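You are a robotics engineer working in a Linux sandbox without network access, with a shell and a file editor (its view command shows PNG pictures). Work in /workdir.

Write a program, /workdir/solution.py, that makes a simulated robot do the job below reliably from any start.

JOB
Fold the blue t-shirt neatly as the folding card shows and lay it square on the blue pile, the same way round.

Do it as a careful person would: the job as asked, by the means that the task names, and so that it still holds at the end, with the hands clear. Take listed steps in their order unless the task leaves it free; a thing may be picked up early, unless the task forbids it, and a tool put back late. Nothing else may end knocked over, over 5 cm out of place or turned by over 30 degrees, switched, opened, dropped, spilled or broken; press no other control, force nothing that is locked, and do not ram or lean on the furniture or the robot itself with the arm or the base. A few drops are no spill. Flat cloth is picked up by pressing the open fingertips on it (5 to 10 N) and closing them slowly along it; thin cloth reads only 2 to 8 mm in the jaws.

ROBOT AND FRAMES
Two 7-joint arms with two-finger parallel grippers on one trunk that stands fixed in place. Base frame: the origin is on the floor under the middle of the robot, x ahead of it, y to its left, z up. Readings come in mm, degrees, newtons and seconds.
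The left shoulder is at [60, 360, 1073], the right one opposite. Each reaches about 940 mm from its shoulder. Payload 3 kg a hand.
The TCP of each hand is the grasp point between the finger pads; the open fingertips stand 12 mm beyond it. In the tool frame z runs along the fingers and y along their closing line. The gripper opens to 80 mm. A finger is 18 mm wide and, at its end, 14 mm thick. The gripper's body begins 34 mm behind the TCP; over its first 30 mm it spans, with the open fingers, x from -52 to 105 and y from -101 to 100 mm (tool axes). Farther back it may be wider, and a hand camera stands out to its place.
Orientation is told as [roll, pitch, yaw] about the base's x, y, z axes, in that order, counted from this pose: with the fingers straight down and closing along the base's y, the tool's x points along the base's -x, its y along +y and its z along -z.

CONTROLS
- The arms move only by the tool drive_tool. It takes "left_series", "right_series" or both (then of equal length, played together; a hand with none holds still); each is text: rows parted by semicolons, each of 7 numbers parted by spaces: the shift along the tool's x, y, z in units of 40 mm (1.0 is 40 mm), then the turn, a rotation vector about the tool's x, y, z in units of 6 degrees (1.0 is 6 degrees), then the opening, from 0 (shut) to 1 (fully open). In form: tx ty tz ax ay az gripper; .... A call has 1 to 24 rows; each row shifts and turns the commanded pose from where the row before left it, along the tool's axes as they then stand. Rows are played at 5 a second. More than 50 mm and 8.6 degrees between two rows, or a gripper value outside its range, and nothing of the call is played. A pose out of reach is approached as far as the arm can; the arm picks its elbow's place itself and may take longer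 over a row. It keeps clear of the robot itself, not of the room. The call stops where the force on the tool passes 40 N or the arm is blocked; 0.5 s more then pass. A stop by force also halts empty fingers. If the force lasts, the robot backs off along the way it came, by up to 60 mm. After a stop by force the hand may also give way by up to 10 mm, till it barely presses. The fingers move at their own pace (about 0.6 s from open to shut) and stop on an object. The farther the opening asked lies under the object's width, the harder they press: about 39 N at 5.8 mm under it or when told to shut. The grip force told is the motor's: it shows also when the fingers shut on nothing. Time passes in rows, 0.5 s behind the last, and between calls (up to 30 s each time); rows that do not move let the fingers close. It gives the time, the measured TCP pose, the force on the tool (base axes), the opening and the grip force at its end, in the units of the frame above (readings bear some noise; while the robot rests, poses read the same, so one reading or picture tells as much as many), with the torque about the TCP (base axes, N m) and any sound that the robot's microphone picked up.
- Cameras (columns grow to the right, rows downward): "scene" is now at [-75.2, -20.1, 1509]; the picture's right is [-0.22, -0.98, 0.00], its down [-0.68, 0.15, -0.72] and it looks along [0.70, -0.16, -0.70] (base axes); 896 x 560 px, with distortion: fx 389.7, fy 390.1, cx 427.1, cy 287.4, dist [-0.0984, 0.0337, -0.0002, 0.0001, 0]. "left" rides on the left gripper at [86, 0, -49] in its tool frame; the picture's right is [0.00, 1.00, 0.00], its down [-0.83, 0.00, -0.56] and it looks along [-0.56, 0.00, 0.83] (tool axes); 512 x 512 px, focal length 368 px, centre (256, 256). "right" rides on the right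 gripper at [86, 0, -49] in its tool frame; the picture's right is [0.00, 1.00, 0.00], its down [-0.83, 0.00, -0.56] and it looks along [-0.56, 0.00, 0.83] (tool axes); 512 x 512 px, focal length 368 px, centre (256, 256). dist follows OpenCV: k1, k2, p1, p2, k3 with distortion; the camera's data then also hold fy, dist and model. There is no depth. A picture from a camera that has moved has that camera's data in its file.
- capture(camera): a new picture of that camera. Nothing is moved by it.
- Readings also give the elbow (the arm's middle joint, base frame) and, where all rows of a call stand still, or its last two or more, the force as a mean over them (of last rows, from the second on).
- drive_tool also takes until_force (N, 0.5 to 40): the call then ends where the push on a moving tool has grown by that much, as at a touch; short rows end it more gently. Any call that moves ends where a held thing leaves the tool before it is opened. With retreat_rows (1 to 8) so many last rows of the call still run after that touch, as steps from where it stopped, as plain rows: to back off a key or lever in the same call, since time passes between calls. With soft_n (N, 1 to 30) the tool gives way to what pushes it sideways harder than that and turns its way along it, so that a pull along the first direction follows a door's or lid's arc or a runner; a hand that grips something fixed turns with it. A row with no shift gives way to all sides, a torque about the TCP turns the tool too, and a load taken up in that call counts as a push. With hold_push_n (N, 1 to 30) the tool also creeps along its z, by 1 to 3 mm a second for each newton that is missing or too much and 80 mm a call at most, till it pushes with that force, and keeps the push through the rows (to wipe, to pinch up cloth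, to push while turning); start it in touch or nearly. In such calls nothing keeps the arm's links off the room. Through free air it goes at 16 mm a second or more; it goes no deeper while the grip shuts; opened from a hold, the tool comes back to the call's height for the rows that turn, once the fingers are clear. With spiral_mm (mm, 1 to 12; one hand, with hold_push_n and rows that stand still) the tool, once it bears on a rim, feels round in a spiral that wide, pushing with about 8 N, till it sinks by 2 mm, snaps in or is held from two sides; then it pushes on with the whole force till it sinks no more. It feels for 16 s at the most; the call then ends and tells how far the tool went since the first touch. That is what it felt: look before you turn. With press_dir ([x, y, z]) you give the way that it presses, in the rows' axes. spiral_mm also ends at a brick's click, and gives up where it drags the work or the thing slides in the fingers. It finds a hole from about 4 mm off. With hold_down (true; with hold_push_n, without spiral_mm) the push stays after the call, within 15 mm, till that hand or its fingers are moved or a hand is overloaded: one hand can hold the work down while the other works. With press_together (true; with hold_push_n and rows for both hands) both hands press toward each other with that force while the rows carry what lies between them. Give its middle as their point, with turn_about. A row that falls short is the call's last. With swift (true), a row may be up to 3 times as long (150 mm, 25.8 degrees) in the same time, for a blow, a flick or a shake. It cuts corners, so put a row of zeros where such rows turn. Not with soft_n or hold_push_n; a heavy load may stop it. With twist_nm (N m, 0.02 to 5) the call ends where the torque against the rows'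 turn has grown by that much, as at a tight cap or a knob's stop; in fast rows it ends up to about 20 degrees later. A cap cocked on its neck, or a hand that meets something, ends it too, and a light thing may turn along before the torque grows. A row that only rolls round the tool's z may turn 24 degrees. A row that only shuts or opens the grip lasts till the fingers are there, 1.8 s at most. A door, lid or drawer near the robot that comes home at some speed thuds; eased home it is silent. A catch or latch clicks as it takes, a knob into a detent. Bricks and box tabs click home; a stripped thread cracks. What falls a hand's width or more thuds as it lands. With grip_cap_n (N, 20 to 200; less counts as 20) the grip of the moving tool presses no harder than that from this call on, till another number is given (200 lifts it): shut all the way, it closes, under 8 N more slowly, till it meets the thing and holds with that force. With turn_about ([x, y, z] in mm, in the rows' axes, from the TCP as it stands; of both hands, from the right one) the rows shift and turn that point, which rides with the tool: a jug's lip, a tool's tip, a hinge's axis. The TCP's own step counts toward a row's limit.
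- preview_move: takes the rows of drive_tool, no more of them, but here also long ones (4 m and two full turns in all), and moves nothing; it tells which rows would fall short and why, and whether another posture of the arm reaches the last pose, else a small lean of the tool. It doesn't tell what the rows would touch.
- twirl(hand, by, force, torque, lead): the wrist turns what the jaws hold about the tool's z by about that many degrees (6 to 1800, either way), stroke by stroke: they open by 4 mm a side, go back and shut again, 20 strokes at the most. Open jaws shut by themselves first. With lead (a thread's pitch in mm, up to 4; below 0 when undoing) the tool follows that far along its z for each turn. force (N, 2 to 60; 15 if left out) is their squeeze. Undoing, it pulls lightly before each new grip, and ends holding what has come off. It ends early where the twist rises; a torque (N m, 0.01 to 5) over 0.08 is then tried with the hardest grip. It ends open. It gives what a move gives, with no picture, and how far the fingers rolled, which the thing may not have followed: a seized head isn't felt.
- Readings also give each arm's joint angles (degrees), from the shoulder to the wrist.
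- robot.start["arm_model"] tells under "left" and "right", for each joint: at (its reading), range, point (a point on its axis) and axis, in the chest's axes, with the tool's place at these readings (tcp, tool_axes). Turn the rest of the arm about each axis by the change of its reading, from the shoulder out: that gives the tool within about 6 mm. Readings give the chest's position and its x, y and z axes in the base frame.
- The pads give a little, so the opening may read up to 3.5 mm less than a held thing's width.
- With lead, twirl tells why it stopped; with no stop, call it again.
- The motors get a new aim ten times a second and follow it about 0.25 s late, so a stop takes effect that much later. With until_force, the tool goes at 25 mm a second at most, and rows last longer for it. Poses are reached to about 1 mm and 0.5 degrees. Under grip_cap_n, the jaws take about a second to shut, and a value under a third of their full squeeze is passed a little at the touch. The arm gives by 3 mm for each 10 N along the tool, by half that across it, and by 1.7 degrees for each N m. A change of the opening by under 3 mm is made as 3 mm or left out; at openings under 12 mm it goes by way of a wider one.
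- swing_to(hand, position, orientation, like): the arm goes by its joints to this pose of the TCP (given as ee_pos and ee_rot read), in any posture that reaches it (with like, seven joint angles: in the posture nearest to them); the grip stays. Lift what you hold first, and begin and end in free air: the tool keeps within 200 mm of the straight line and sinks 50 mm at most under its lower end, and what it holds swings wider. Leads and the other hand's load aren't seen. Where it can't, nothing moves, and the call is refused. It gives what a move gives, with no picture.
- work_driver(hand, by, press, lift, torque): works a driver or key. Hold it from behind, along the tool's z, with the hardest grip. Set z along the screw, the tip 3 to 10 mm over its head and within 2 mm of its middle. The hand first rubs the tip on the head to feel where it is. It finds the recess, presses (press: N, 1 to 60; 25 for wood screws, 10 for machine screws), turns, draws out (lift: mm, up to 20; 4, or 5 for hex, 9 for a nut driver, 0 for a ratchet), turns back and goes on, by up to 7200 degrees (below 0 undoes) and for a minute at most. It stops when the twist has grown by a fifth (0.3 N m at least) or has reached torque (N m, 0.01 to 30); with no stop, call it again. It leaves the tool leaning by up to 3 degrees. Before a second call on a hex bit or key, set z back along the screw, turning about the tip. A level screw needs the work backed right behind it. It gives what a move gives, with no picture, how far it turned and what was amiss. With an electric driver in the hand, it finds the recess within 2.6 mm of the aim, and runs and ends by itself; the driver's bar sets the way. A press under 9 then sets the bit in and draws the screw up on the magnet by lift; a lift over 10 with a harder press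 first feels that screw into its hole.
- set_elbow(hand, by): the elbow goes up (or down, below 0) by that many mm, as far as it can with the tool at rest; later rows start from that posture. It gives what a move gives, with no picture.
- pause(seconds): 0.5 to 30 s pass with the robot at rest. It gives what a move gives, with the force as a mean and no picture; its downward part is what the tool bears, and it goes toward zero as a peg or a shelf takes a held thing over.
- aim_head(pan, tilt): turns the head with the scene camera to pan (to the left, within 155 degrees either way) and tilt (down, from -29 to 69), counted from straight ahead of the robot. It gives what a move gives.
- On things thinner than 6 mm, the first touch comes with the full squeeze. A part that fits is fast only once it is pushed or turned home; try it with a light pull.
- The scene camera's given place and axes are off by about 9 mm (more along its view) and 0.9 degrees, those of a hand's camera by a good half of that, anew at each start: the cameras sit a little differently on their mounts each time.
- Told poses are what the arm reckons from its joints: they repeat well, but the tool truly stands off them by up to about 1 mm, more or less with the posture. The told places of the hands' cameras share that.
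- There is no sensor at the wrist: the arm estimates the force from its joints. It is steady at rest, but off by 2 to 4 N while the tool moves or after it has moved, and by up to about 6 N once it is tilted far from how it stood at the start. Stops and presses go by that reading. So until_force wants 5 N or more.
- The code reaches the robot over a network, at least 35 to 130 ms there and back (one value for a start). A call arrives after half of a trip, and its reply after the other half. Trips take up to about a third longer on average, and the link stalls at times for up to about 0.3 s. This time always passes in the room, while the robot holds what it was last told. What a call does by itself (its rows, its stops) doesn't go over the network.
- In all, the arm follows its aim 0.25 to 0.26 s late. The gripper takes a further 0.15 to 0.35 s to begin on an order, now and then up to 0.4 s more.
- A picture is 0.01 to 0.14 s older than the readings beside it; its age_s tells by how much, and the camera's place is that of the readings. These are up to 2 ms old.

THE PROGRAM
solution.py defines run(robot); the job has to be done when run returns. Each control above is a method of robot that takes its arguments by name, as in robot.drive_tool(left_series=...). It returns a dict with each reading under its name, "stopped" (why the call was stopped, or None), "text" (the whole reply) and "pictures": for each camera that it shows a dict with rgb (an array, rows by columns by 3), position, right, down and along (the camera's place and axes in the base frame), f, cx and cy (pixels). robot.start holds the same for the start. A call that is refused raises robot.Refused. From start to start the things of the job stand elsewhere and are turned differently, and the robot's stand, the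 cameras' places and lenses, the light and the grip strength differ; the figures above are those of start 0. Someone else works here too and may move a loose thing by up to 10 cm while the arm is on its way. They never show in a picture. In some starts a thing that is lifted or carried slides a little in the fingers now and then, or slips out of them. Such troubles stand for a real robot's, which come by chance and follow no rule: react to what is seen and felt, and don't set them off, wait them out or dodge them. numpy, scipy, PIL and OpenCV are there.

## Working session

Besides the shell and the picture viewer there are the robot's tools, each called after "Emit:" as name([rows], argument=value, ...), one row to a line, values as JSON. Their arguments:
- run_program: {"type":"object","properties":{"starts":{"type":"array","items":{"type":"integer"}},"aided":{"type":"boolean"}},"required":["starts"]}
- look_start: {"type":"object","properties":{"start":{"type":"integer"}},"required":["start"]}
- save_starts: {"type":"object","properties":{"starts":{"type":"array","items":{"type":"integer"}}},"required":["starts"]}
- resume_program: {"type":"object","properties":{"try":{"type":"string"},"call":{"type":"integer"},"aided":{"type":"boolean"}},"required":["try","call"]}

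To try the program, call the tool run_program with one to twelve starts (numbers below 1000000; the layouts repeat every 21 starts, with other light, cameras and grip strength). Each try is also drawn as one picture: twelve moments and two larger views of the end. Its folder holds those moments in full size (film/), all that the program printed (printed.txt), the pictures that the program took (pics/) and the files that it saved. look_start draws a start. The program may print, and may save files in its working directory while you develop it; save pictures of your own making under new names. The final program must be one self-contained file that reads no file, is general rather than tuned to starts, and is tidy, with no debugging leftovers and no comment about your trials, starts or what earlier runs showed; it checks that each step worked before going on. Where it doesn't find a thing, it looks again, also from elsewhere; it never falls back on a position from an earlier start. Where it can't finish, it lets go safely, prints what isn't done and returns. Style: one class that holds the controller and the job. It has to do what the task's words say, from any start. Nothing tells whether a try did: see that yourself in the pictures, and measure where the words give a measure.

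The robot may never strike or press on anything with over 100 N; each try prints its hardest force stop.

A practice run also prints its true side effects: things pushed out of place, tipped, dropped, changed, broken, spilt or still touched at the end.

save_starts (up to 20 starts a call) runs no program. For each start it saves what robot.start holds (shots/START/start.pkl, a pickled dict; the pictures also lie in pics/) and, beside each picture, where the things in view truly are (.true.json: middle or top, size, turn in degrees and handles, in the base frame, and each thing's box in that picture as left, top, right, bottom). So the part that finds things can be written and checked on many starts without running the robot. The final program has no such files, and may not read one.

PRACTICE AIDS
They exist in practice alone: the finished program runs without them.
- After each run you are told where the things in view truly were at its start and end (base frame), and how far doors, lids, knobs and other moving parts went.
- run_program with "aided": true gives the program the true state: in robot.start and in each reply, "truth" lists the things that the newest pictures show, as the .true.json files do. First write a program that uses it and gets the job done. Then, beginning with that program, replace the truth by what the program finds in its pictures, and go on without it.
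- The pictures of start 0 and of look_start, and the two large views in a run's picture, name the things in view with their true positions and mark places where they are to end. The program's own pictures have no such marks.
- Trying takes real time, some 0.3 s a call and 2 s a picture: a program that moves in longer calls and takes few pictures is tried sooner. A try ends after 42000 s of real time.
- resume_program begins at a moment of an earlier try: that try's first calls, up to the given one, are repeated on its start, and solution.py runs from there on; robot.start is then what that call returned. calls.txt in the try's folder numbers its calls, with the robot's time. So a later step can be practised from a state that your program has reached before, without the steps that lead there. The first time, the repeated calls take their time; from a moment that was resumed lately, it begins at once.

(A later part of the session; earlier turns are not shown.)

```bash
cd /workdir; cat dev/hook.py; echo ------; cat dev/r6.py; echo ------; cat dev/r5.py; echo -----; cat dev/s.py; cat dev/l.sh
```

```text
import os, time, pickle, traceback
RUN = os.getcwd()
START = int(RUN.split('start')[-1].split('_')[0]) if 'start' in RUN else 0
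class Spy:
    def __init__(s, robot): s.r = robot; s.start = robot.start; s.Refused = robot.Refused; s.n = 0; s.truth = robot.start.get('truth')
    def __getattr__(s, name):
        def f(**kw):
            out = getattr(s.r, name)(**kw); s.n += 1
            if out.get('truth'): s.truth = out['truth']
            return out
        return f
class Dev(ShirtFolder):
    shots = ('hanging', 'hem up', 'lifted', 'carried', 'laid', 'pushed')
    def log(s, text): open('log.txt', 'a').write(text+'\n')
    def note(s, tag):
        if tag in s.shots: s.tag = tag; s.look('scene')
        if tag in ('carried', 'touched down', 'laid') and s.p.get('watch'): s.tag = tag; s.look('left')
        if tag == 'pinched':
            for h in HANDS:
                if s.opening[h] == 0: s.tag = tag; s.look(h)
        l = s.state; t = [t for t in (s.robot.truth or []) if t.get('name') == 'blue t-shirt']
        i = lambda v: str(np.round(v).astype(int).tolist()).replace(' ', '')
        x = '%d %s t%.1f L%s w%.1f R%s w%.1f' % (s.robot.n, tag, l['time'], i(l['left_ee_pos']), l['left_grip_width'], i(l['right_ee_pos']), l['right_grip_width'])
        if s.p.get('joints'): x += ' J%s%s' % (i(l['left_joint angles']), i(l['right_joint angles']))
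        if tag in ('pressed', 'pinched'): x += ' F%.0f,%.0f' % (l['left_force'][2], l['right_force'][2])
        elif t and tag != 'over': x += ' own%s neck%s o%.2f top%d' % (i(t[0]['own_corners']), i(t[0]['neck']), t[0]['lies_open'], t[0]['top_z'])
        if tag in ('dragged', 'pushed', '== fetch_pile', '== return_pile', '== final', '== find_pile', '== lay_on_pile'):
            x += ' F%s ' % i(l['right_force']) + ' '.join('%s%s/%s' % (t['name'][:12], i(t.get('centre', t.get('top', t.get('middle', 0)))), t.get('turn')) for t in (s.robot.truth or []) if t.get('name') != 'blue t-shirt')
        s.log(x+' @'+time.strftime('%H:%M'))
        s.save()
    def save(s):
        pickle.dump({k: v for k, v in s.__dict__.items() if k not in ('robot', 'state', 'pictures', 'overview')}, open('state%03d.pkl' % s.robot.n, 'wb'))
    def play(s, rows, **o):
        ok = super().play(rows, **o)
        if not ok and 'until_force' not in o and 'hold_push_n' not in o:
            s.log('   SHORT call %d %s %s' % (s.robot.n, {h: (np.round(r[-1][0]).tolist(), np.round(s.measured(h)[0]).tolist()) for h, r in rows.items()}, ' | '.join(l for l in s.state['text'].split('\n') if 'row' in l or 'short' in l)[:300]))
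        return ok
    def look(s, camera):
        p = super().look(camera); os.makedirs('v', exist_ok=True)
        name = 'v/%03d_%s_%s' % (s.robot.n, getattr(s, 'tag', 'x').replace(' ', ''), camera); s.tag = getattr(s, 'stage', 'x')
        cv2.imwrite(name+'.jpg', p['rgb'][..., ::-1], [cv2.IMWRITE_JPEG_QUALITY, 96])
        pickle.dump({k: (np.packbits(v) if k == 'free' else v) for k, v in p.items() if k != 'rgb'}, open(name+'.cam', 'wb'))
        return p
    def stages(s, *names):
        try:
            for n in names:
                s.tag = s.stage = n.replace('_', ''); s.found = None; getattr(s, n)(); s.note('== '+n)
                if s.found is not None: s.log('   found '+repr(s.found).replace('array', '').replace('np.float64', '').replace('\n', ''))
        except Exception:
            s.log(traceback.format_exc())
        if 'find_pile' in names:
            s.log('pile %s top %s edge %s table %s mount %s' % tuple(getattr(s, k, None) for k in ('pile', 'pile_top', 'edge', 'table', 'mount')))
    def final(s):
        for lean, z in ((22, 480), (-20, 200)):
            axes = s.attitude(90, lean, -90) if lean > 0 else s.attitude(90, 20, 90) 
            eye = s.at(s.pile[0] + (-30, 0), z) if lean > 0 else s.at(s.pile[0] + (-60, -330), z)
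            if lean < 0: axes = s.attitude(0, 25, 0); eye = s.at(s.pile[0] + (-380, 0), 200)
            s.move(right=[(eye - axes @ CAMERA_IN_TOOL, axes, 1.0), ()]); s.look('right')
    def watch(s):
        s.p['watch'] = dict(left=[((620, 400, 1080), s.attitude(-45, 20, -60)), ((720, 120, 1020), s.attitude(-90, 45, -90))])
    def restore(s, run, n):
        s.__dict__.update(pickle.load(open('/workdir/runs/%s/state%03d.pkl' % (run, n), 'rb'))); s.robot.n = n
np.set_printoptions(precision=1, suppress=True, legacy='1.25')
------
def run(robot):
    s = Dev(Spy(robot)); k=START%12; s.p['joints']=1
    s.p.update(tilt=[40,0,75,110][k%4], low=[550,525,575][k%3], closing=[55,45][k//6], hem_open=[.55,.45][k%2], fold_open=[.6,.8][(k//2)%2], pivot=[65,50][(k//3)%2], push_lean=[32,25][k%2])
    s.log(str(s.p))
    s.stages('survey','calibrate','find_front_edge','feel_table','find_pile','take_side','spread','fold_near_side','fold_far_side','fold_far_sleeve','fold_hem','turn_over','fetch_pile','lay_on_pile','return_pile','final')
------
def run(robot):
    s = Dev(Spy(robot)); s.shots=('pushed','hem up','lifted','carried'); s.p['joints']=1
    def poly(P):
        P=np.array(P,float); return np.concatenate([np.linspace(a,b,int(np.linalg.norm(b-a))) for a,b in zip(P,np.roll(P,-1,0))])
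    def view(height,y=(170,-230)):
        axes = s.attitude(0, -8)
        s.move(**{h: [(s.at((s.edge + 30, v), 440-D) - axes @ CAMERA_IN_TOOL, axes, 1.0), ()] for h, v in zip(HANDS, y)})
        for h in HANDS: s.relax(h)
        n=s.centre_x-140
        if s.stage=='foldfarside': return poly([(n,275),(n+368,275),(n+385,-150),(n+365,-305),(n+215,-385),(n,-350)])
        if s.stage=='foldfarsleeve': return poly([(n,275),(n+280,275),(n+280,-150),(n+345,-240),(n+280,-330),(n+280,-385),(n,-385)])
        if s.stage=='foldhem': return poly([(n,275),(n+280,275),(n+280,-385),(n,-385)])
        if s.stage=='turnover': return poly([(n,210),(n+280,210),(n+280,-155),(n,-155)])
        return poly([(n,310),(n+280,310),(n+280,-55),(n,-55)])
    def nopinch(grips,thickness,opening,second=None):
        if second: s.move(**{h: (p + 55 * UP + (0, 230 * SIDE[h] * (h == second), 0), axes, opening) for h, (p, axes) in grips.items()})
        s.move(step=49 if second else 120,**{h: [(p + 45 * UP, axes, opening), (p + 6 * UP,)] for h, (p, axes) in grips.items()}); s.note('pinch')
    s.pinch=nopinch; s.save=lambda:0; s.view_shirt=view; D=60
    s.stages('survey','calibrate','find_front_edge','find_pile')
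    t=s.table
    def lifted(grips,*a):
        s.table=t+D; s.pinch=nopinch; nopinch({h:(p+D*UP,a_) for h,(p,a_) in grips.items()},*a)
    s.pinch=lifted
    s.stages('take_side')
    s.stages('spread','fold_near_side','fold_far_side','fold_far_sleeve','fold_hem','turn_over')
    keep=s.pile; s.pile=(np.array([max(s.edge+70,595),-275.]),*s.pile[1:]); s.pile_top=779+15
    s.stages('lay_on_pile')
    s.pile=keep; s.table=t; s.move(left=((500,450,1100),s.attitude(0)),right=((550,-400,1100),s.attitude(0))); s.relax('right'); y=s.heap[:,1].min()-175; s.p.update(pile_y=y); e=s.edge; s.edge=s.pile[0][0]-70-(y-s.pile[0][1])*.36
    s.stages('fetch_pile'); s.home=(s.home[0]+(54,-150),*s.home[1:]); s.log(str(s.home)); s.stages('return_pile','final')
-----
"""s.py runglob pattern[,pattern] [cols] [H] [x0,x1,y0,y1,z]: sheet of my saved pictures (v/*.jpg)"""
import sys; sys.path.insert(0,'/workdir/dev')
from tl import *
def loadv(f):
    p=pickle.load(open(f[:-4]+'.cam','rb')); p['rgb']=cv2.imread(f[:-4]+'.jpg')[...,::-1].copy()
    h,w=p['rgb'].shape[:2]; p['free']=np.unpackbits(p['free'])[:h*w].reshape(h,w); return p
def runs(a):
    return sorted(sum([glob.glob('/workdir/runs/'+b+'*' if '_' not in b else '/workdir/runs/'+b) for b in a.split(',')],[]),key=lambda d:(d.split('/')[-1][:3],int(d.split('start')[-1].split('_')[0])))
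def mosaic(ps,box,H):
    res=(box[1]-box[0])/H; xs=np.arange(box[1],box[0],-res); ys=np.arange(box[3],box[2],-res)
    X,Y=np.meshgrid(xs,ys,indexing='ij'); P=np.stack([X,Y,np.full_like(X,box[4])],-1)
    best=np.zeros(X.shape); out=np.zeros(X.shape+(3,),np.uint8)
    for p in ps:
        uv=project(p,P).astype(np.float32); r=p['position']-P; st=r[...,2]/np.linalg.norm(r,axis=-1)*cv2.remap(p['free'],uv,None,cv2.INTER_NEAREST)
        im=top(p,*box,res=res); im=cv2.convertScaleAbs(im,alpha=150/np.percentile(p['rgb'],80)); out[st>best]=im[st>best]; best=np.maximum(best,st)
    return out
if __name__=='__main__':
    a=sys.argv[1:]+[None]*5; H=int(a[3] or 300); ims=[]
    for d in runs(a[0]):
        for pat in a[1].split(','):
            join='+' in pat; pat=pat.replace('+',''); idx=None
            if '@' in pat: pat,idx=pat.split('@')
            fs=sorted(glob.glob(d+'/v/*'+pat+'*.jpg'))
            groups=[fs[i:i+2] for i in range(0,len(fs),2)] if join else [[f] for f in fs]
            if idx is not None: groups=groups[int(idx):][:1]
            if not groups: ims.append(np.zeros((9,9,3),np.uint8))
            for g in groups:
                f=g[0]
                if a[4]: im=mosaic([loadv(f) for f in g],[float(v) for v in a[4].split(',')],H)
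                else:
                    im=cv2.imread(f); c=[int(v) for v in os.environ.get('C','30,480,150,780').split(',')]
                    im=im[c[0]:c[1],c[2]:c[3]] if 'scene' in f else im[::-1,::-1]
                    im=cv2.convertScaleAbs(cv2.resize(im,None,fx=H/im.shape[0],fy=H/im.shape[0],interpolation=cv2.INTER_AREA),alpha=1.2)
                cv2.putText(im,d.split('start')[-1]+' '+os.path.basename(f)[:-4],(3,H-6),0,.45,(0,255,255),1); ims.append(im)
    sheet(ims,min(int(a[2] or 4),len(ims)),'/workdir/pics/'+os.environ.get('O','a')+'.jpg')
#!/bin/bash
# l.sh runglob regex : filtered logs
for d in $(ls -d runs/$1* | sort -V); do echo "-- ${d#runs/}"; grep -E "$2" $d/log.txt | sed -e "${3:-s/ own\[.*//}" | cut -c1-${W:-250}; done
```

```bash
cd /workdir; ls pics | head -50; ls runs | tail -40; cat shots/0/pics/*scene*.true.json | head -120
```

```text
a.jpg
all0.jpg
all1.jpg
b.jpg
c.jpg
014_start7
015_start3
015_start7
016_start7
017_start0
017_start1
017_start10
017_start11
017_start2
017_start3
017_start4
017_start5
017_start6
017_start7
017_start8
017_start9
018_start3
018_start7
018_start8
019_start17
019_start3
019_start7
020_start0
020_start1
020_start10
020_start11
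020_start2
020_start3
020_start4
020_start5
020_start6
020_start7
020_start8
020_start9
021_start1
021_start11
021_start17
021_start3
021_start5
021_start7
{"time_s": 0.0, "things": [{"name": "blue t-shirt", "centre": [755.0, -169.0, 755.0], "corners": [[801.0, -419.0, 760.0], [802.0, 121.0, 744.0], [608.0, 72.0, 756.0], [726.0, -424.0, 751.0]], "top_z": 796.0, "own_corners": [[814.0, 105.0, 755.0], [786.0, 92.0, 742.0], [859.0, -56.0, 771.0], [624.0, -208.0, 751.0]], "lies_open": 0.32, "neck": [786.0, -319.0, 747.0], "box": [309, 245, 497, 328]}]}
```

View /workdir/start0/pics/000_scene.png

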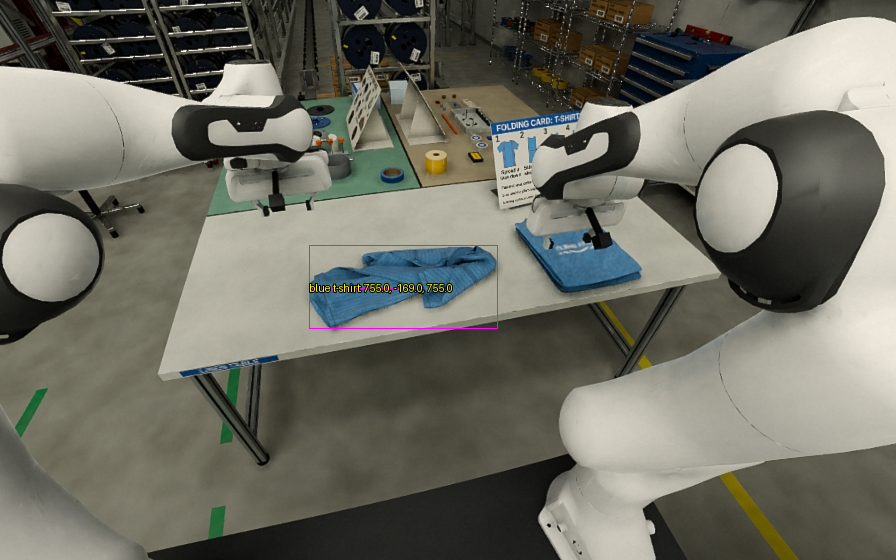

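```bash
cd /workdir; python dev/s.py 020 'foldfarside+@0' 4 330 420,1060,-480,400,745; O=b python dev/s.py 020_start9,020_start4 'foldhem+@0,turnover+@0,layonpile+@0,final' 5 300; cat dev/kin.py; cat dev/chain.py; cat dev/c5.py
```

```text
import numpy as np, pickle
from scipy.spatial.transform import Rotation as Rot
from scipy.optimize import least_squares
from base import rot, V, rpy
M = pickle.load(open('/workdir/shots/0/start.pkl','rb'))['arm_model']
def fk(h,q):
    m=M[h]; R=np.eye(3); t=np.zeros(3); pts=[]
    for a,p,d in zip(np.array(m['axis']),np.array(m['point']),np.radians(np.array(q)-m['at'])):
        pts.append(R@p+t+[0,0,1073]); r=Rot.from_rotvec(a*d).as_matrix(); t=t+R@(p-r@p); R=R@r
    return R@m['tcp']+t+[0,0,1073], R@np.array(m['tool_axes']).T, pts
def ik(h,p,R,q0=None):
    lo,hi=np.array(M[h]['range']).T
    q0=np.array(q0 if q0 is not None else [0,30,0,90,0,60,0],float)
    def f(q):
        a,b,_=fk(h,q); return np.r_[a-p,Rot.from_matrix(b@R.T).as_rotvec(degrees=True)*5,(q-q0)*.003]
    s=least_squares(f,np.clip(q0,lo+1,hi-1),bounds=(lo,hi),max_nfev=60); return s.x,np.linalg.norm(s.fun[:6])
if __name__=='__main__':
    for pit in (15,0,-15,-30,-45,-60,-75,-90):
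        x=700
        while ik('right',V(x,-360,752),rot(0,pit,0))[1]<1: x+=10
        print(pit,x-10,ik('right',V(x-10,-360,752),rot(0,pit,0))[0].round())
import numpy as np, cv2
def sim(paths, L, N=31, drag=0.6, mu=0.6, bend=18., swing=None, T=None, snap=0.2):
    """paths: list of arrays (t,x,z) of the hand; L lengths. returns snapshots [time,batch,N,2]"""
    B=len(paths); L=np.broadcast_to(L,(B,)).astype(float); seg=(L/(N-1))[:,None]
    T=T or max(p[-1,0] for p in paths)+.6; dt=4e-4; ts=np.arange(0,T,dt)
    k=np.ones(int(.12/dt)); k/=k.sum()
    H=np.array([[np.convolve(np.r_[np.full(len(k)-1,p[0,c]),np.interp(ts,p[:,0],p[:,c])],k,'valid') for c in (1,2)] for p in paths]).transpose(2,0,1)
    s=np.arange(N)[None]*seg; P=np.stack([H[0,:,:1]+(0 if swing is None else np.array(swing)[:,None]*(s/L[:,None])**1.5)+0*s,H[0,:,1:]-s],-1); V=np.zeros_like(P)
    EI=9810*bend**3; out=[]
    for i,t in enumerate(ts):
        c=P[:,2:]-2*P[:,1:-1]+P[:,:-2]; F=np.zeros_like(P); F[:,2:]-=c; F[:,1:-1]+=2*c; F[:,:-2]-=c
        V+=dt*(F*EI/seg[...,None]**4+[0,-9810]-drag*V*(1+np.linalg.norm(V,axis=-1,keepdims=True)/500))
        Q=P+dt*V; Q[:,0]=H[i]
        for it in range(2):
            for a in (0,1):
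                A,Bq=Q[:,a:-1:2],Q[:,a+1::2]; d=Bq-A; n=np.linalg.norm(d,axis=-1); e=d*((n-seg)/n/2)[...,None]; A+=e; Bq-=e
                Q[:,0]=H[i]
        pen=np.maximum(-Q[...,1],0); dx=Q[...,0]-P[...,0]; Q[...,0]-=np.clip(dx,-mu*pen,mu*pen); Q[...,1]+=pen
        V=(Q-P)/dt; P=Q
        if i%int(snap/dt)==0: out.append(P.copy())
    out.append(P); return np.array(out)
def draw(S,name,cols=4,x0=300,x1=1150,z1=800,sc=.45,labels=None):
    ims=[]
    for b in range(S.shape[1]):
        im=np.full((int(z1*sc)+15,int((x1-x0)*sc),3),255,np.uint8)
        for x in range(x0,x1,100): cv2.line(im,(int((x-x0)*sc),0),(int((x-x0)*sc),999),(225,)*3); cv2.putText(im,str(x),(int((x-x0)*sc),10),0,.3,(0,0,0))
        for i,P in enumerate(S[:,b]):
            f=i/len(S); cv2.polylines(im,[np.c_[(P[:,0]-x0)*sc,(z1-P[:,1])*sc].astype(np.int32)],False,(int(255*(1-f)),90,int(255*f)),1,cv2.LINE_AA)
        if labels: cv2.putText(im,labels[b],(3,28),0,.4,(0,0,0))
        ims.append(im)
    while len(ims)%cols: ims.append(ims[0]*0)
    cv2.imwrite(name,np.vstack([np.hstack(ims[i:i+cols]) for i in range(0,len(ims),cols)]))
import sys; sys.path.insert(0,'dev')
from chain import *
def path(rows): return np.array([(0.2*i,*r) for i,r in enumerate(rows)],float)
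c=725; P=[]; lab=[]
def tail(x,h,n):
    return [(x+(c-325-x)*t, h+(60-h)*t) for t in np.linspace(0,1,n+1)[1:]]
for x0,v in ((440,125),(560,85)):
  for drop in (((835,725),(850,660),(820,540),(760,430)),((835,725),(845,700),(830,590),(780,470)),((830,730),(820,700),(790,590),(740,470)),((835,725),(865,640),(870,520),(800,430))):
    rows=[(x0,755),(x0+v,755),(x0+2*v,750),(x0+3*v,735),*drop]; rows+=tail(*rows[-1],5); P.append(path(rows)); lab.append('v%d %s'%(v,drop[1]))
S=sim(P,700,N=25); draw(S,'pics/a.jpg',labels=lab,x1=1250)
print([(int(s[:,0].max()),int(s[-1,0])) for s in S[-1]])
P=[];Ls=[];lab=[]
xn=575
def seg(a,b,step): n=int(np.ceil(np.hypot(b[0]-a[0],b[1]-a[1])/step)); return [tuple(np.add(a,np.subtract(b,a)*t)) for t in np.arange(1,n+1)/n]
for turn,hh,x1 in ((-45,270,655),(-70,270,655),(-70,250,640),(-90,240,620)):
  for L in (368,500):
    rows=[(890,520)]*2+seg((890,520),(x1,370),45)+seg((x1,370),(xn+turn,hh),35)+[(xn+turn,hh)]
    way=[(xn-10,hh-5),(xn+70,235),(xn+150,170),(xn+215,95),(xn+255,45),(xn+272,16)]
    for w in way: rows+=seg(rows[-1],w,48)
    P.append(path(rows)); Ls.append(L); lab.append('%d %d L%d'%(turn,hh,L))
S=sim(P,Ls,N=41,bend=18); draw(S,'pics/b.jpg',labels=lab,x0=450,x1=950,z1=560,sc=.8)
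print([(int(s[:,0].min()),int(s[0,0]),int(s[-1,0])) for s in S[-1]])
a=cv2.imread('pics/a.jpg');b=cv2.imread('pics/b.jpg');w=max(a.shape[1],b.shape[1])
cv2.imwrite('pics/a.jpg',np.vstack([np.pad(i,((0,0),(0,w-i.shape[1]),(0,0))) for i in (a,b)]))
```

View /workdir/pics/a.jpg

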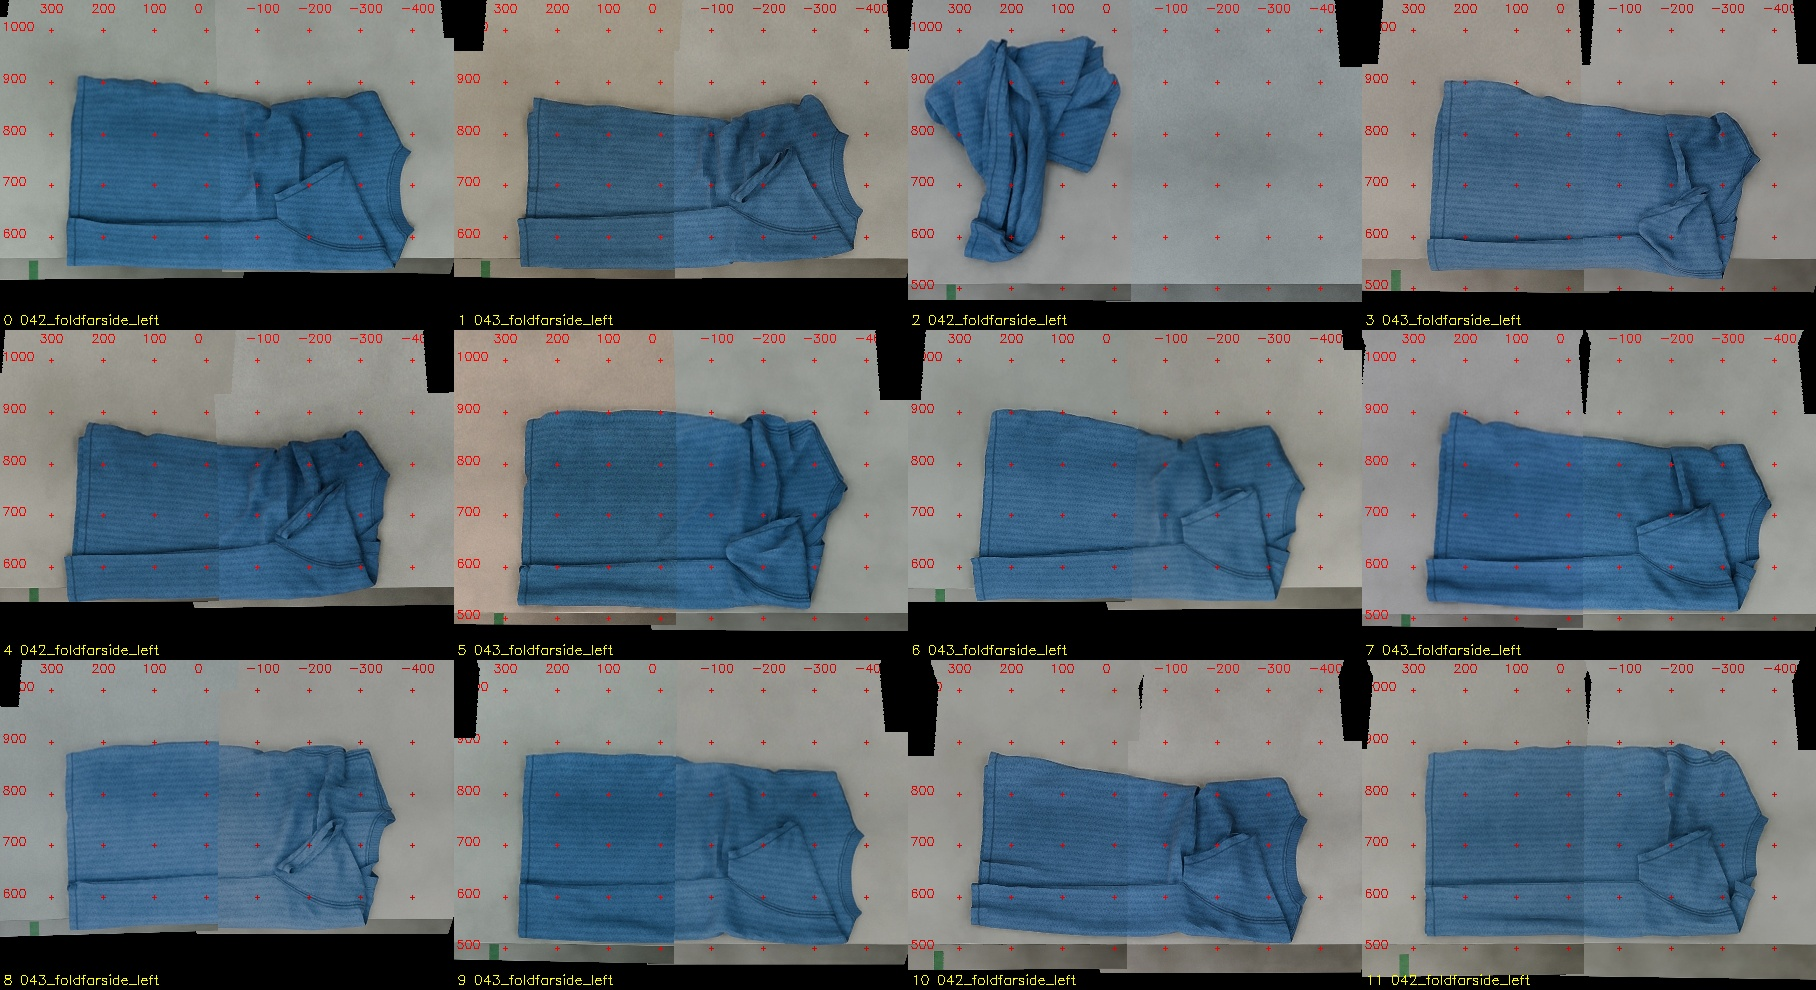

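```bash
cd /workdir; grep -E "==|hanging|spread|lifted|laid|carried" runs/020_start9/log.txt | sed -e 's/ J\[[^o]*own/ own/' | cut -c1-260; python dev/s.py 020_start9,020_start4 'foldhem+@0,turnover+@0,layonpile+@0' 3 330 420,1060,-480,400,750; cat dev/tl.py; sed -n 1,60p dev/base.py
```

```text
2 == survey t1.8 L[400,620,1099] w79.9 R[400,-620,1100] w79.9 own[[778,71,755],[750,57,742],[829,-89,771],[599,-249,751]] neck[765,-354,747] o0.32 top796 @22:45
17 == calibrate t11.7 L[648,-55,940] w79.9 R[648,-396,940] w79.9 own[[778,71,755],[750,57,742],[829,-89,771],[599,-249,751]] neck[765,-354,747] o0.32 top796 @22:46
20 == find_front_edge t14.3 L[589,7,1034] w79.9 R[588,-374,1034] w79.9 own[[778,71,755],[750,57,742],[829,-89,771],[599,-249,751]] neck[765,-354,747] o0.32 top796 @22:46
23 == feel_table t20.9 L[601,232,899] w79.9 R[588,-374,1034] w79.9 own[[778,71,755],[750,57,742],[829,-89,771],[599,-249,751]] neck[765,-354,747] o0.32 top796 @22:46
27 == find_pile t25.5 L[601,232,899] w79.9 R[734,-689,1112] w79.9 own[[778,71,755],[750,57,742],[829,-89,771],[599,-249,751]] neck[765,-354,747] o0.32 top796 F[2,2,1] folded blue [749,-745,769]/None folded blue [756,-751,749]/None @22:47
35 == take_side t32.5 L[775,44,759] w3.1 R[611,-243,756] w2.6 own[[777,60,760],[765,58,741],[829,-89,771],[600,-243,742]] neck[765,-354,747] o0.31 top796 @22:49
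37 hanging t37.2 L[619,222,1492] w3.1 R[618,-306,1492] w2.4 own[[620,239,1494],[596,259,1046],[614,-123,801],[627,-315,1483]] neck[677,-305,1108] o0.09 top1494 @22:52
38 spread t42.0 L[450,251,780] w2.9 R[383,-269,909] w2.4 own[[452,267,779],[869,261,744],[705,-235,741],[384,-279,895]] neck[641,-368,742] o0.81 top904 @22:55
38 == spread t42.0 L[450,251,780] w2.9 R[383,-269,909] w2.4 own[[452,267,779],[869,261,744],[705,-235,741],[384,-279,895]] neck[641,-368,742] o0.81 top904 @22:55
40 == fold_near_side t51.1 L[639,251,876] w24.0 R[751,-245,878] w24.5 own[[627,266,754],[869,261,744],[706,-235,741],[728,-273,748]] neck[648,-371,742] o0.64 top773 @23:01
51 == fold_far_side t66.8 L[718,273,876] w23.8 R[734,-352,886] w24.2 own[[629,271,754],[730,262,757],[711,-240,741],[728,-281,748]] neck[648,-376,742] o0.53 top776 @23:08
54 == fold_far_sleeve t69.2 L[617,169,1114] w79.7 R[619,-229,1116] w79.9 own[[629,271,754],[730,262,757],[711,-240,741],[728,-281,748]] neck[648,-376,742] o0.53 top776 @23:08
67 == fold_hem t88.3 L[785,-78,888] w23.8 R[534,-79,892] w24.0 own[[620,-68,750],[738,-77,762],[710,-50,741],[726,-88,749]] neck[649,-188,742] o0.31 top795 @23:18
78 lifted t106.0 L[780,363,1137] w7.2 R[532,366,1135] w7.4 own[[605,354,886],[752,321,908],[791,383,844],[651,342,824]] neck[647,364,742] o0.07 top1149 @23:29
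80 laid t109.4 L[781,-34,770] w7.4 R[529,-36,772] w7.2 own[[592,139,749],[761,104,749],[817,208,744],[624,174,741]] neck[644,294,742] o0.32 top791 @23:32
81 == turn_over t117.0 L[781,-75,882] w24.5 R[531,-75,886] w24.2 own[[592,138,749],[761,103,748],[818,205,744],[624,173,741]] neck[644,294,742] o0.34 top791 @23:37
95 == fetch_pile t136.1 L[501,451,1100] w24.5 R[581,-215,1112] w79.7 own[[592,138,749],[761,103,748],[818,205,744],[624,173,741]] neck[644,294,742] o0.34 top791 F[0,1,0] folded blue [603,-283,769]/None folded blue [610,-291,749]/None @23:38
106 lifted t149.2 L[533,-2,1124] w6.2 R[780,-2,1122] w6.5 own[[597,-20,872],[744,-21,882],[785,-13,811],[648,-7,800]] neck[643,41,742] o0.10 top1139 @23:50
108 carried t153.4 L[597,-162,1186] w6.0 R[601,-411,1185] w6.5 own[[589,-217,928],[588,-377,949],[597,-404,877],[604,-264,854]] neck[630,-270,784] o0.09 top1201 @23:58
110 laid t157.3 L[423,-168,811] w5.3 R[429,-417,808] w6.0 own[[647,-202,787],[611,-375,788],[717,-398,786],[753,-237,789]] neck[793,-261,756] o0.35 top823 @00:06
111 == lay_on_pile t164.2 L[384,-170,926] w24.2 R[388,-419,923] w24.0 own[[648,-202,783],[612,-375,785],[717,-398,780],[754,-237,781]] neck[792,-261,747] o0.36 top814 F[0,1,0] folded blue [596,-283,769]/None folded blue [602,-291,749]/None @00:17
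117 == return_pile t176.6 L[501,450,1099] w24.2 R[697,-549,908] w79.7 own[[756,-665,783],[716,-837,785],[821,-862,780],[861,-701,781]] neck[899,-726,746] o0.36 top815 F[2,1,1] folded blue [702,-744,769]/None folded blue [704,-748,749]/None folding card[1085,-7
121 == final t180.3 L[501,451,1099] w24.2 R[465,-747,932] w79.7 own[[756,-665,783],[716,-837,785],[821,-862,780],[861,-701,781]] neck[899,-726,746] o0.36 top815 F[1,0,-1] folded blue [702,-744,769]/None folded blue [704,-748,749]/None @00:25
import numpy as np, cv2, pickle, glob, json, os, sys
def load(f):
    if f.endswith('.pkl'):
        d = pickle.load(open(f, 'rb')); return d['pic']
    p = json.load(open(f[:-4]+'.json')); p['rgb'] = cv2.imread(f[:-4]+'.png')[..., ::-1].copy(); return p
def project(pic, P):
    d = np.asarray(P, float)-pic['position']
    z = d @ np.array(pic['along']); z = np.where(z > 1, z, np.nan)
    x = d @ np.array(pic['right'])/z; y = d @ np.array(pic['down'])/z
    if 'dist' in pic:
        k1, k2, p1, p2, k3 = pic['dist']; r2 = x*x+y*y; f = 1+k1*r2+k2*r2**2+k3*r2**3
        x, y = x*f+2*p1*x*y+p2*(r2+2*x*x), y*f+p1*(r2+2*y*y)+2*p2*x*y
    return np.nan_to_num(np.stack([pic['cx']+pic['f']*x, pic['cy']+pic.get('fy', pic['f'])*y], -1), nan=-1e4)
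def top(pic, x0, x1, y0, y1, z=745, res=1., grid=100):
    xs = np.arange(x1, x0, -res); ys = np.arange(y1, y0, -res)
    X, Y = np.meshgrid(xs, ys, indexing='ij')
    uv = project(pic, np.stack([X, Y, np.full_like(X, z)], -1)).astype(np.float32)
    im = cv2.remap(np.ascontiguousarray(pic['rgb'][..., ::-1]), uv[..., 0], uv[..., 1], cv2.INTER_CUBIC)
    if grid:
        for x in range(int(np.ceil(x0/grid))*grid, int(x1), grid):
            r = int((x1-x)/res); cv2.putText(im, str(x), (2, r), 0, .4, (0, 0, 255), 1)
            for y in range(int(np.ceil(y0/grid))*grid, int(y1), grid):
                cv2.drawMarker(im, (int((y1-y)/res), r), (0, 0, 255), 0, 5, 1)
        for y in range(int(np.ceil(y0/grid))*grid, int(y1), grid):
            cv2.putText(im, str(y), (int((y1-y)/res)-12, 12), 0, .4, (0, 0, 255), 1)
    return im
def sheet(ims, cols, out):
    h = max(i.shape[0] for i in ims); w = max(i.shape[1] for i in ims); rows = -(-len(ims)//cols)
    S = np.zeros((h*rows, w*cols, 3), np.uint8)
    for k, i in enumerate(ims): S[k//cols*h:k//cols*h+i.shape[0], k % cols*w:k % cols*w+i.shape[1]] = i
    cv2.imwrite(out, S)
def lastrun(k=-1): return sorted(glob.glob('/workdir/runs/*'), key=lambda d: (int(os.path.basename(d).split('_')[0]), d))[k]
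import numpy as np, cv2, pickle, time
from scipy.spatial.transform import Rotation as Rot
DOWN = np.diag([-1., 1., -1.])
def rot(roll=0., pitch=0., yaw=0.):
    return Rot.from_euler('xyz', [roll, pitch, yaw], degrees=True).as_matrix() @ DOWN
def rpy(R):
    return Rot.from_matrix(R @ DOWN).as_euler('xyz', degrees=True)
V = lambda *a: np.array(a, float)
class B:
    def __init__(s, robot):
        s.r = robot; s.last = robot.start
        s.grip = {h: (1.0 if s.last[h+'_grip_width'] > 75 else 0. if s.last[h+'_grip_force']>5 else s.last[h+'_grip_width']/80) for h in ('left', 'right')}
        s.n = 0
    def pos(s, h): return np.array(s.last[h+'_ee_pos'], float)
    def R(s, h): return rot(*s.last[h+'_ee_rot'])
    def show(s, tag=''):
        l = s.last
        print(tag, 't=%.1f' % l['time'], 'stop=', l['stopped'], *['| %s %s %s F%s w%s g%s' % (h[0], l[h+'_ee_pos'], l[h+'_ee_rot'], l[h+'_force'], l[h+'_grip_width'], l[h+'_grip_force']) for h in ('left', 'right')])
    def truth(s):
        for t in s.last.get('truth', []) or []:
            if isinstance(t, dict) and t.get('name') == 'blue t-shirt': print('   TRUTH', {k: v for k, v in t.items() if k not in ('name', 'box')})
    def rows(s, h, poses):
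        p, R = s.pos(h), s.R(h); out = []
        for q, Q, g in poses:
            d = R.T @ (q-p)/40; a = Rot.from_matrix(R.T @ Q).as_rotvec(degrees=True)/6
            out.append(' '.join('%.4f' % v for v in (*d, *a, g))); p, R = q, Q
        return out
    def move(s, left=None, right=None, step=45., turn=8., **kw):
        """each: list of (pos, R, grip), None keeps"""
        way = {h: (w if isinstance(w, list) else [w]) for h, w in (('left', left), ('right', right)) if w is not None}
        cur = {h: (s.pos(h), s.R(h), s.grip[h]) for h in way}; poses = {h: [] for h in way}
        for i in range(max(map(len, way.values()))):
            nxt = {}
            for h in way:
                w = way[h][min(i, len(way[h])-1)]; w = tuple(w)+(None,)*(3-len(w))
                nxt[h] = tuple(c if v is None else v for v, c in zip(w, cur[h]))
            rv = {h: Rot.from_matrix(cur[h][1].T @ nxt[h][1]).as_rotvec() for h in way}
            n = max(1, *[int(np.ceil(max(np.linalg.norm(np.array(nxt[h][0])-cur[h][0])/step, np.degrees(np.linalg.norm(rv[h]))/turn))) for h in way])
            for h in way:
                for k in range(1, n+1):
                    t = k/n
                    poses[h].append((cur[h][0]+(np.array(nxt[h][0], float)-cur[h][0])*t, cur[h][1] @ Rot.from_rotvec(rv[h]*t).as_matrix(), nxt[h][2]))
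                cur[h] = (np.array(nxt[h][0], float), nxt[h][1], nxt[h][2])
        return s.play(poses, **kw)
    def play(s, poses, **kw):
        rows = {h: s.rows(h, p) for h, p in poses.items()}
        N = len(next(iter(rows.values())))
        for i in range(0, N, 24):
            s.last = s.r.drive_tool(**{h+'_series': '; '.join(r[i:i+24]) for h, r in rows.items()}, **kw)
            for h in poses: s.grip[h] = poses[h][min(i+23, N-1)][2]
            if s.last['stopped']: break
        return s.last
    def swing(s, h, p, o, like=None):
        kw = {'like': like} if like else {}
        s.last = s.r.swing_to(hand=h, position=[float(v) for v in p], orientation=[float(v) for v in o], **kw)
    def cap(s, cam, name=None):
        s.last = {**s.last, **s.r.capture(camera=cam)}
        pic = s.last['pictures'][cam]
        if name:
            pickle.dump({'pic': pic, 'truth': s.last.get('truth'), 'read': {k: v for k, v in s.last.items() if k not in ('pictures', 'text')}}, open(name+'.pkl', 'wb'))
```

View /workdir/pics/a.jpg

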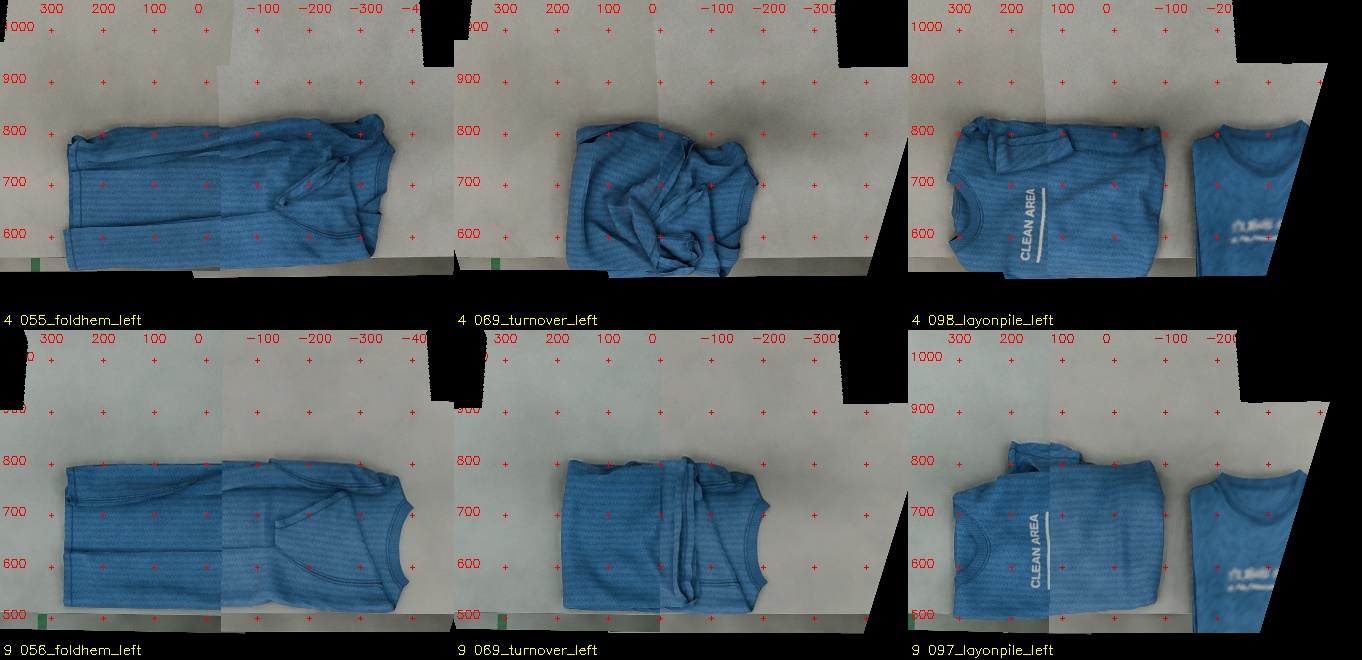

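```bash
cd /workdir; cut -c1-230 runs/020_start9/calls.txt | sed -n '28,42p;68,82p;104,112p'; grep -E "pinched|hanging|spread" runs/020_start2/log.txt | cut -c1-200; grep SHORT runs/020_start*/log.txt | cut -c1-330 | head -30
```

```text
28 27.8 s drive_tool
29 27.9 s capture
30 28.1 s capture
31 29.9 s drive_tool
32 30.9 s drive_tool
33 32.5 s drive_tool
34 32.6 s capture
35 32.8 s capture
36 37.2 s drive_tool
37 37.5 s capture
38 42.0 s drive_tool
39 44.3 s drive_tool
40 51.1 s drive_tool
41 53.9 s drive_tool
42 56.5 s swing_to
68 90.2 s drive_tool
69 90.3 s capture
70 90.5 s capture
71 92.9 s drive_tool
72 94.9 s drive_tool
73 96.0 s drive_tool
74 101.6 s drive_tool
75 101.7 s capture
76 101.8 s capture
77 106.0 s drive_tool
78 106.1 s capture
79 109.4 s drive_tool
80 109.6 s capture
81 117.0 s drive_tool
82 120.2 s drive_tool
104 146.4 s capture
105 149.2 s drive_tool
106 149.4 s capture
107 153.4 s drive_tool
108 153.5 s capture
109 157.3 s drive_tool
110 157.4 s capture
111 164.2 s drive_tool
112 166.2 s drive_tool
35 pinched t32.6 L[727,37,759] w3.3 R[541,-235,756] w3.6 J[24,59,2,73,-2,48,-67][16,29,-1,135,1,16,18] F7,6 @22:51
37 hanging t36.2 L[616,218,1417] w3.3 R[621,-309,1493] w3.0 J[16,-16,1,103,-15,51,-68][13,-14,-5,89,-7,60,-81] own[[624,244,1419],[677,256,971],[645,-199,770],[631,-319,1483]] neck[667,-371,1100] o0.1
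38 spread t38.5 L[866,220,1237] w3.3 R[869,-309,1347] w0.0 J[14,25,-5,82,-19,20,-65][8,24,-6,68,-1,34,-85] own[[873,246,1240],[929,207,792],[747,36,745],[836,127,769]] neck[984,61,753] o0.16 top1240 @
38 == spread t38.5 L[866,220,1237] w3.3 R[869,-309,1347] w0.0 J[14,25,-5,82,-19,20,-65][8,24,-6,68,-1,34,-85] own[[873,246,1240],[929,207,792],[747,36,745],[836,127,769]] neck[984,61,753] o0.16 top124
48 pinched t56.8 L[884,340,759] w2.7 R[819,21,759] w2.1 J[-2,74,4,48,7,46,-40][27,78,-2,43,8,38,-13] F6,7 @23:07
runs/020_start1/log.txt:   SHORT call 67 {'left': ([837.0, -85.0, 895.0], [837.0, -56.0, 775.0]), 'right': ([567.0, -85.0, 895.0], [566.0, -58.0, 780.0])} left hand out of reach, approached as far as the arm can: row 2 (row 2: the arm would meet the other arm; short by 4.0 mm and 0.0 degrees)
runs/020_start1/log.txt:   SHORT call 82 {'left': ([841.0, -75.0, 889.0], [840.0, -35.0, 772.0]), 'right': ([577.0, -75.0, 889.0], [577.0, -48.0, 773.0])} left hand out of reach, approached as far as the arm can: row 2 (row 2: the arm would meet the other arm; short by 10.0 mm and 0.0 degrees)
runs/020_start1/log.txt:   SHORT call 102 {'left': ([575.0, -42.0, 770.0], [575.0, -24.0, 800.0]), 'right': ([848.0, -33.0, 770.0], [848.0, -34.0, 799.0])} left hand out of reach, approached as far as the arm can: row 5 (row 5: the arm would meet the other arm; short by 17.0 mm and 0.0 degrees)
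runs/020_start1/log.txt:   SHORT call 116 {'right': ([714.0, -508.0, 758.0], [631.0, -284.0, 762.0])} stopped in row 11 (right hand): the force on the tool passed its limit at 40 N (the readings are from after the stop); the commanded pose is now the measured one
runs/020_start1/log.txt:   SHORT call 118 {'right': ([714.0, -463.0, 908.0], [694.0, -422.0, 765.0])} stopped in row 3 (right hand): the force on the tool passed its limit at 40 N (the readings are from after the stop); the commanded pose is now the measured one
runs/020_start11/log.txt:   SHORT call 120 {'right': ([700.0, -556.0, 759.0], [609.0, -299.0, 764.0])} stopped in row 11 (right hand): the force on the tool passed its limit at 40 N (the readings are from after the stop); the commanded pose is now the measured one
runs/020_start11/log.txt:   SHORT call 122 {'right': ([697.0, -511.0, 909.0], [669.0, -434.0, 766.0])} stopped in row 3 (right hand): the force on the tool passed its limit at 40 N (the readings are from after the stop); the commanded pose is now the measured one
runs/020_start2/log.txt:   SHORT call 38 {'left': ([450.0, 250.0, 783.0], [866.0, 220.0, 1237.0]), 'right': ([385.0, -268.0, 913.0], [869.0, -309.0, 1347.0])} stopped in row 8 (right hand): the held thing left the tool; the commanded pose is now the measured one
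runs/020_start2/log.txt:   SHORT call 49 {'left': ([796.0, 340.0, 767.0], [845.0, 341.0, 793.0]), 'right': ([886.0, 21.0, 775.0], [840.0, 27.0, 765.0])} right hand out of reach, approached as far as the arm can: row 5 (row 5: the arm is stretched; short by 9.0 mm and 7.0 degrees) | stopped in row 5 (right hand): the force on the
runs/020_start3/log.txt:   SHORT call 115 {'right': ([713.0, -520.0, 759.0], [606.0, -275.0, 763.0])} stopped in row 11 (right hand): the force on the tool passed its limit at 40 N (the readings are from after the stop); the commanded pose is now the measured one
runs/020_start5/log.txt:   SHORT call 115 {'right': ([669.0, -550.0, 759.0], [601.0, -288.0, 764.0])} stopped in row 11 (right hand): the force on the tool passed its limit at 40 N (the readings are from after the stop); the commanded pose is now the measured one
runs/020_start5/log.txt:   SHORT call 117 {'right': ([668.0, -505.0, 909.0], [623.0, -352.0, 765.0])} stopped in row 2 (right hand): the force on the tool passed its limit at 40 N (the readings are from after the stop); the commanded pose is now the measured one
runs/020_start6/log.txt:   SHORT call 74 {'left': ([670.0, 150.0, 1119.0], [767.0, -48.0, 947.0]), 'right': ([670.0, -150.0, 1119.0], [570.0, -114.0, 901.0])} right hand out of reach, approached as far as the arm can: row 1 (row 1: the arm would meet the other arm; short by 55.0 mm and 6.0 degrees)
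runs/020_start7/log.txt:   SHORT call 89 {'left': ([825.0, -75.0, 889.0], [824.0, -62.0, 772.0]), 'right': ([583.0, -75.0, 889.0], [583.0, -66.0, 774.0])} left hand out of reach, approached as far as the arm can: row 3 (row 3: the arm would meet the other arm; short by 3.0 mm and 0.0 degrees)
runs/020_start7/log.txt:   SHORT call 109 {'left': ([584.0, -66.0, 771.0], [583.0, -46.0, 801.0]), 'right': ([827.0, -71.0, 770.0], [827.0, -72.0, 800.0])} left hand out of reach, approached as far as the arm can: row 5 (row 5: the arm would meet the other arm; short by 20.0 mm and 0.0 degrees)
runs/020_start7/log.txt:   SHORT call 124 {'right': ([673.0, -547.0, 759.0], [644.0, -429.0, 766.0])} stopped in row 17 (right hand): the force on the tool passed its limit at 40 N (the readings are from after the stop); the commanded pose is now the measured one
runs/020_start7/log.txt:   SHORT call 126 {'right': ([673.0, -502.0, 909.0], [661.0, -466.0, 768.0])} stopped in row 2 (right hand): the force on the tool passed its limit at 40 N (the readings are from after the stop); the commanded pose is now the measured one
runs/020_start8/log.txt:   SHORT call 73 {'left': ([820.0, -111.0, 895.0], [819.0, -75.0, 776.0]), 'right': ([565.0, -111.0, 895.0], [566.0, -86.0, 778.0])} left hand out of reach, approached as far as the arm can: row 2 (row 2: the arm would meet the other arm; short by 10.0 mm and 0.0 degrees)
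```

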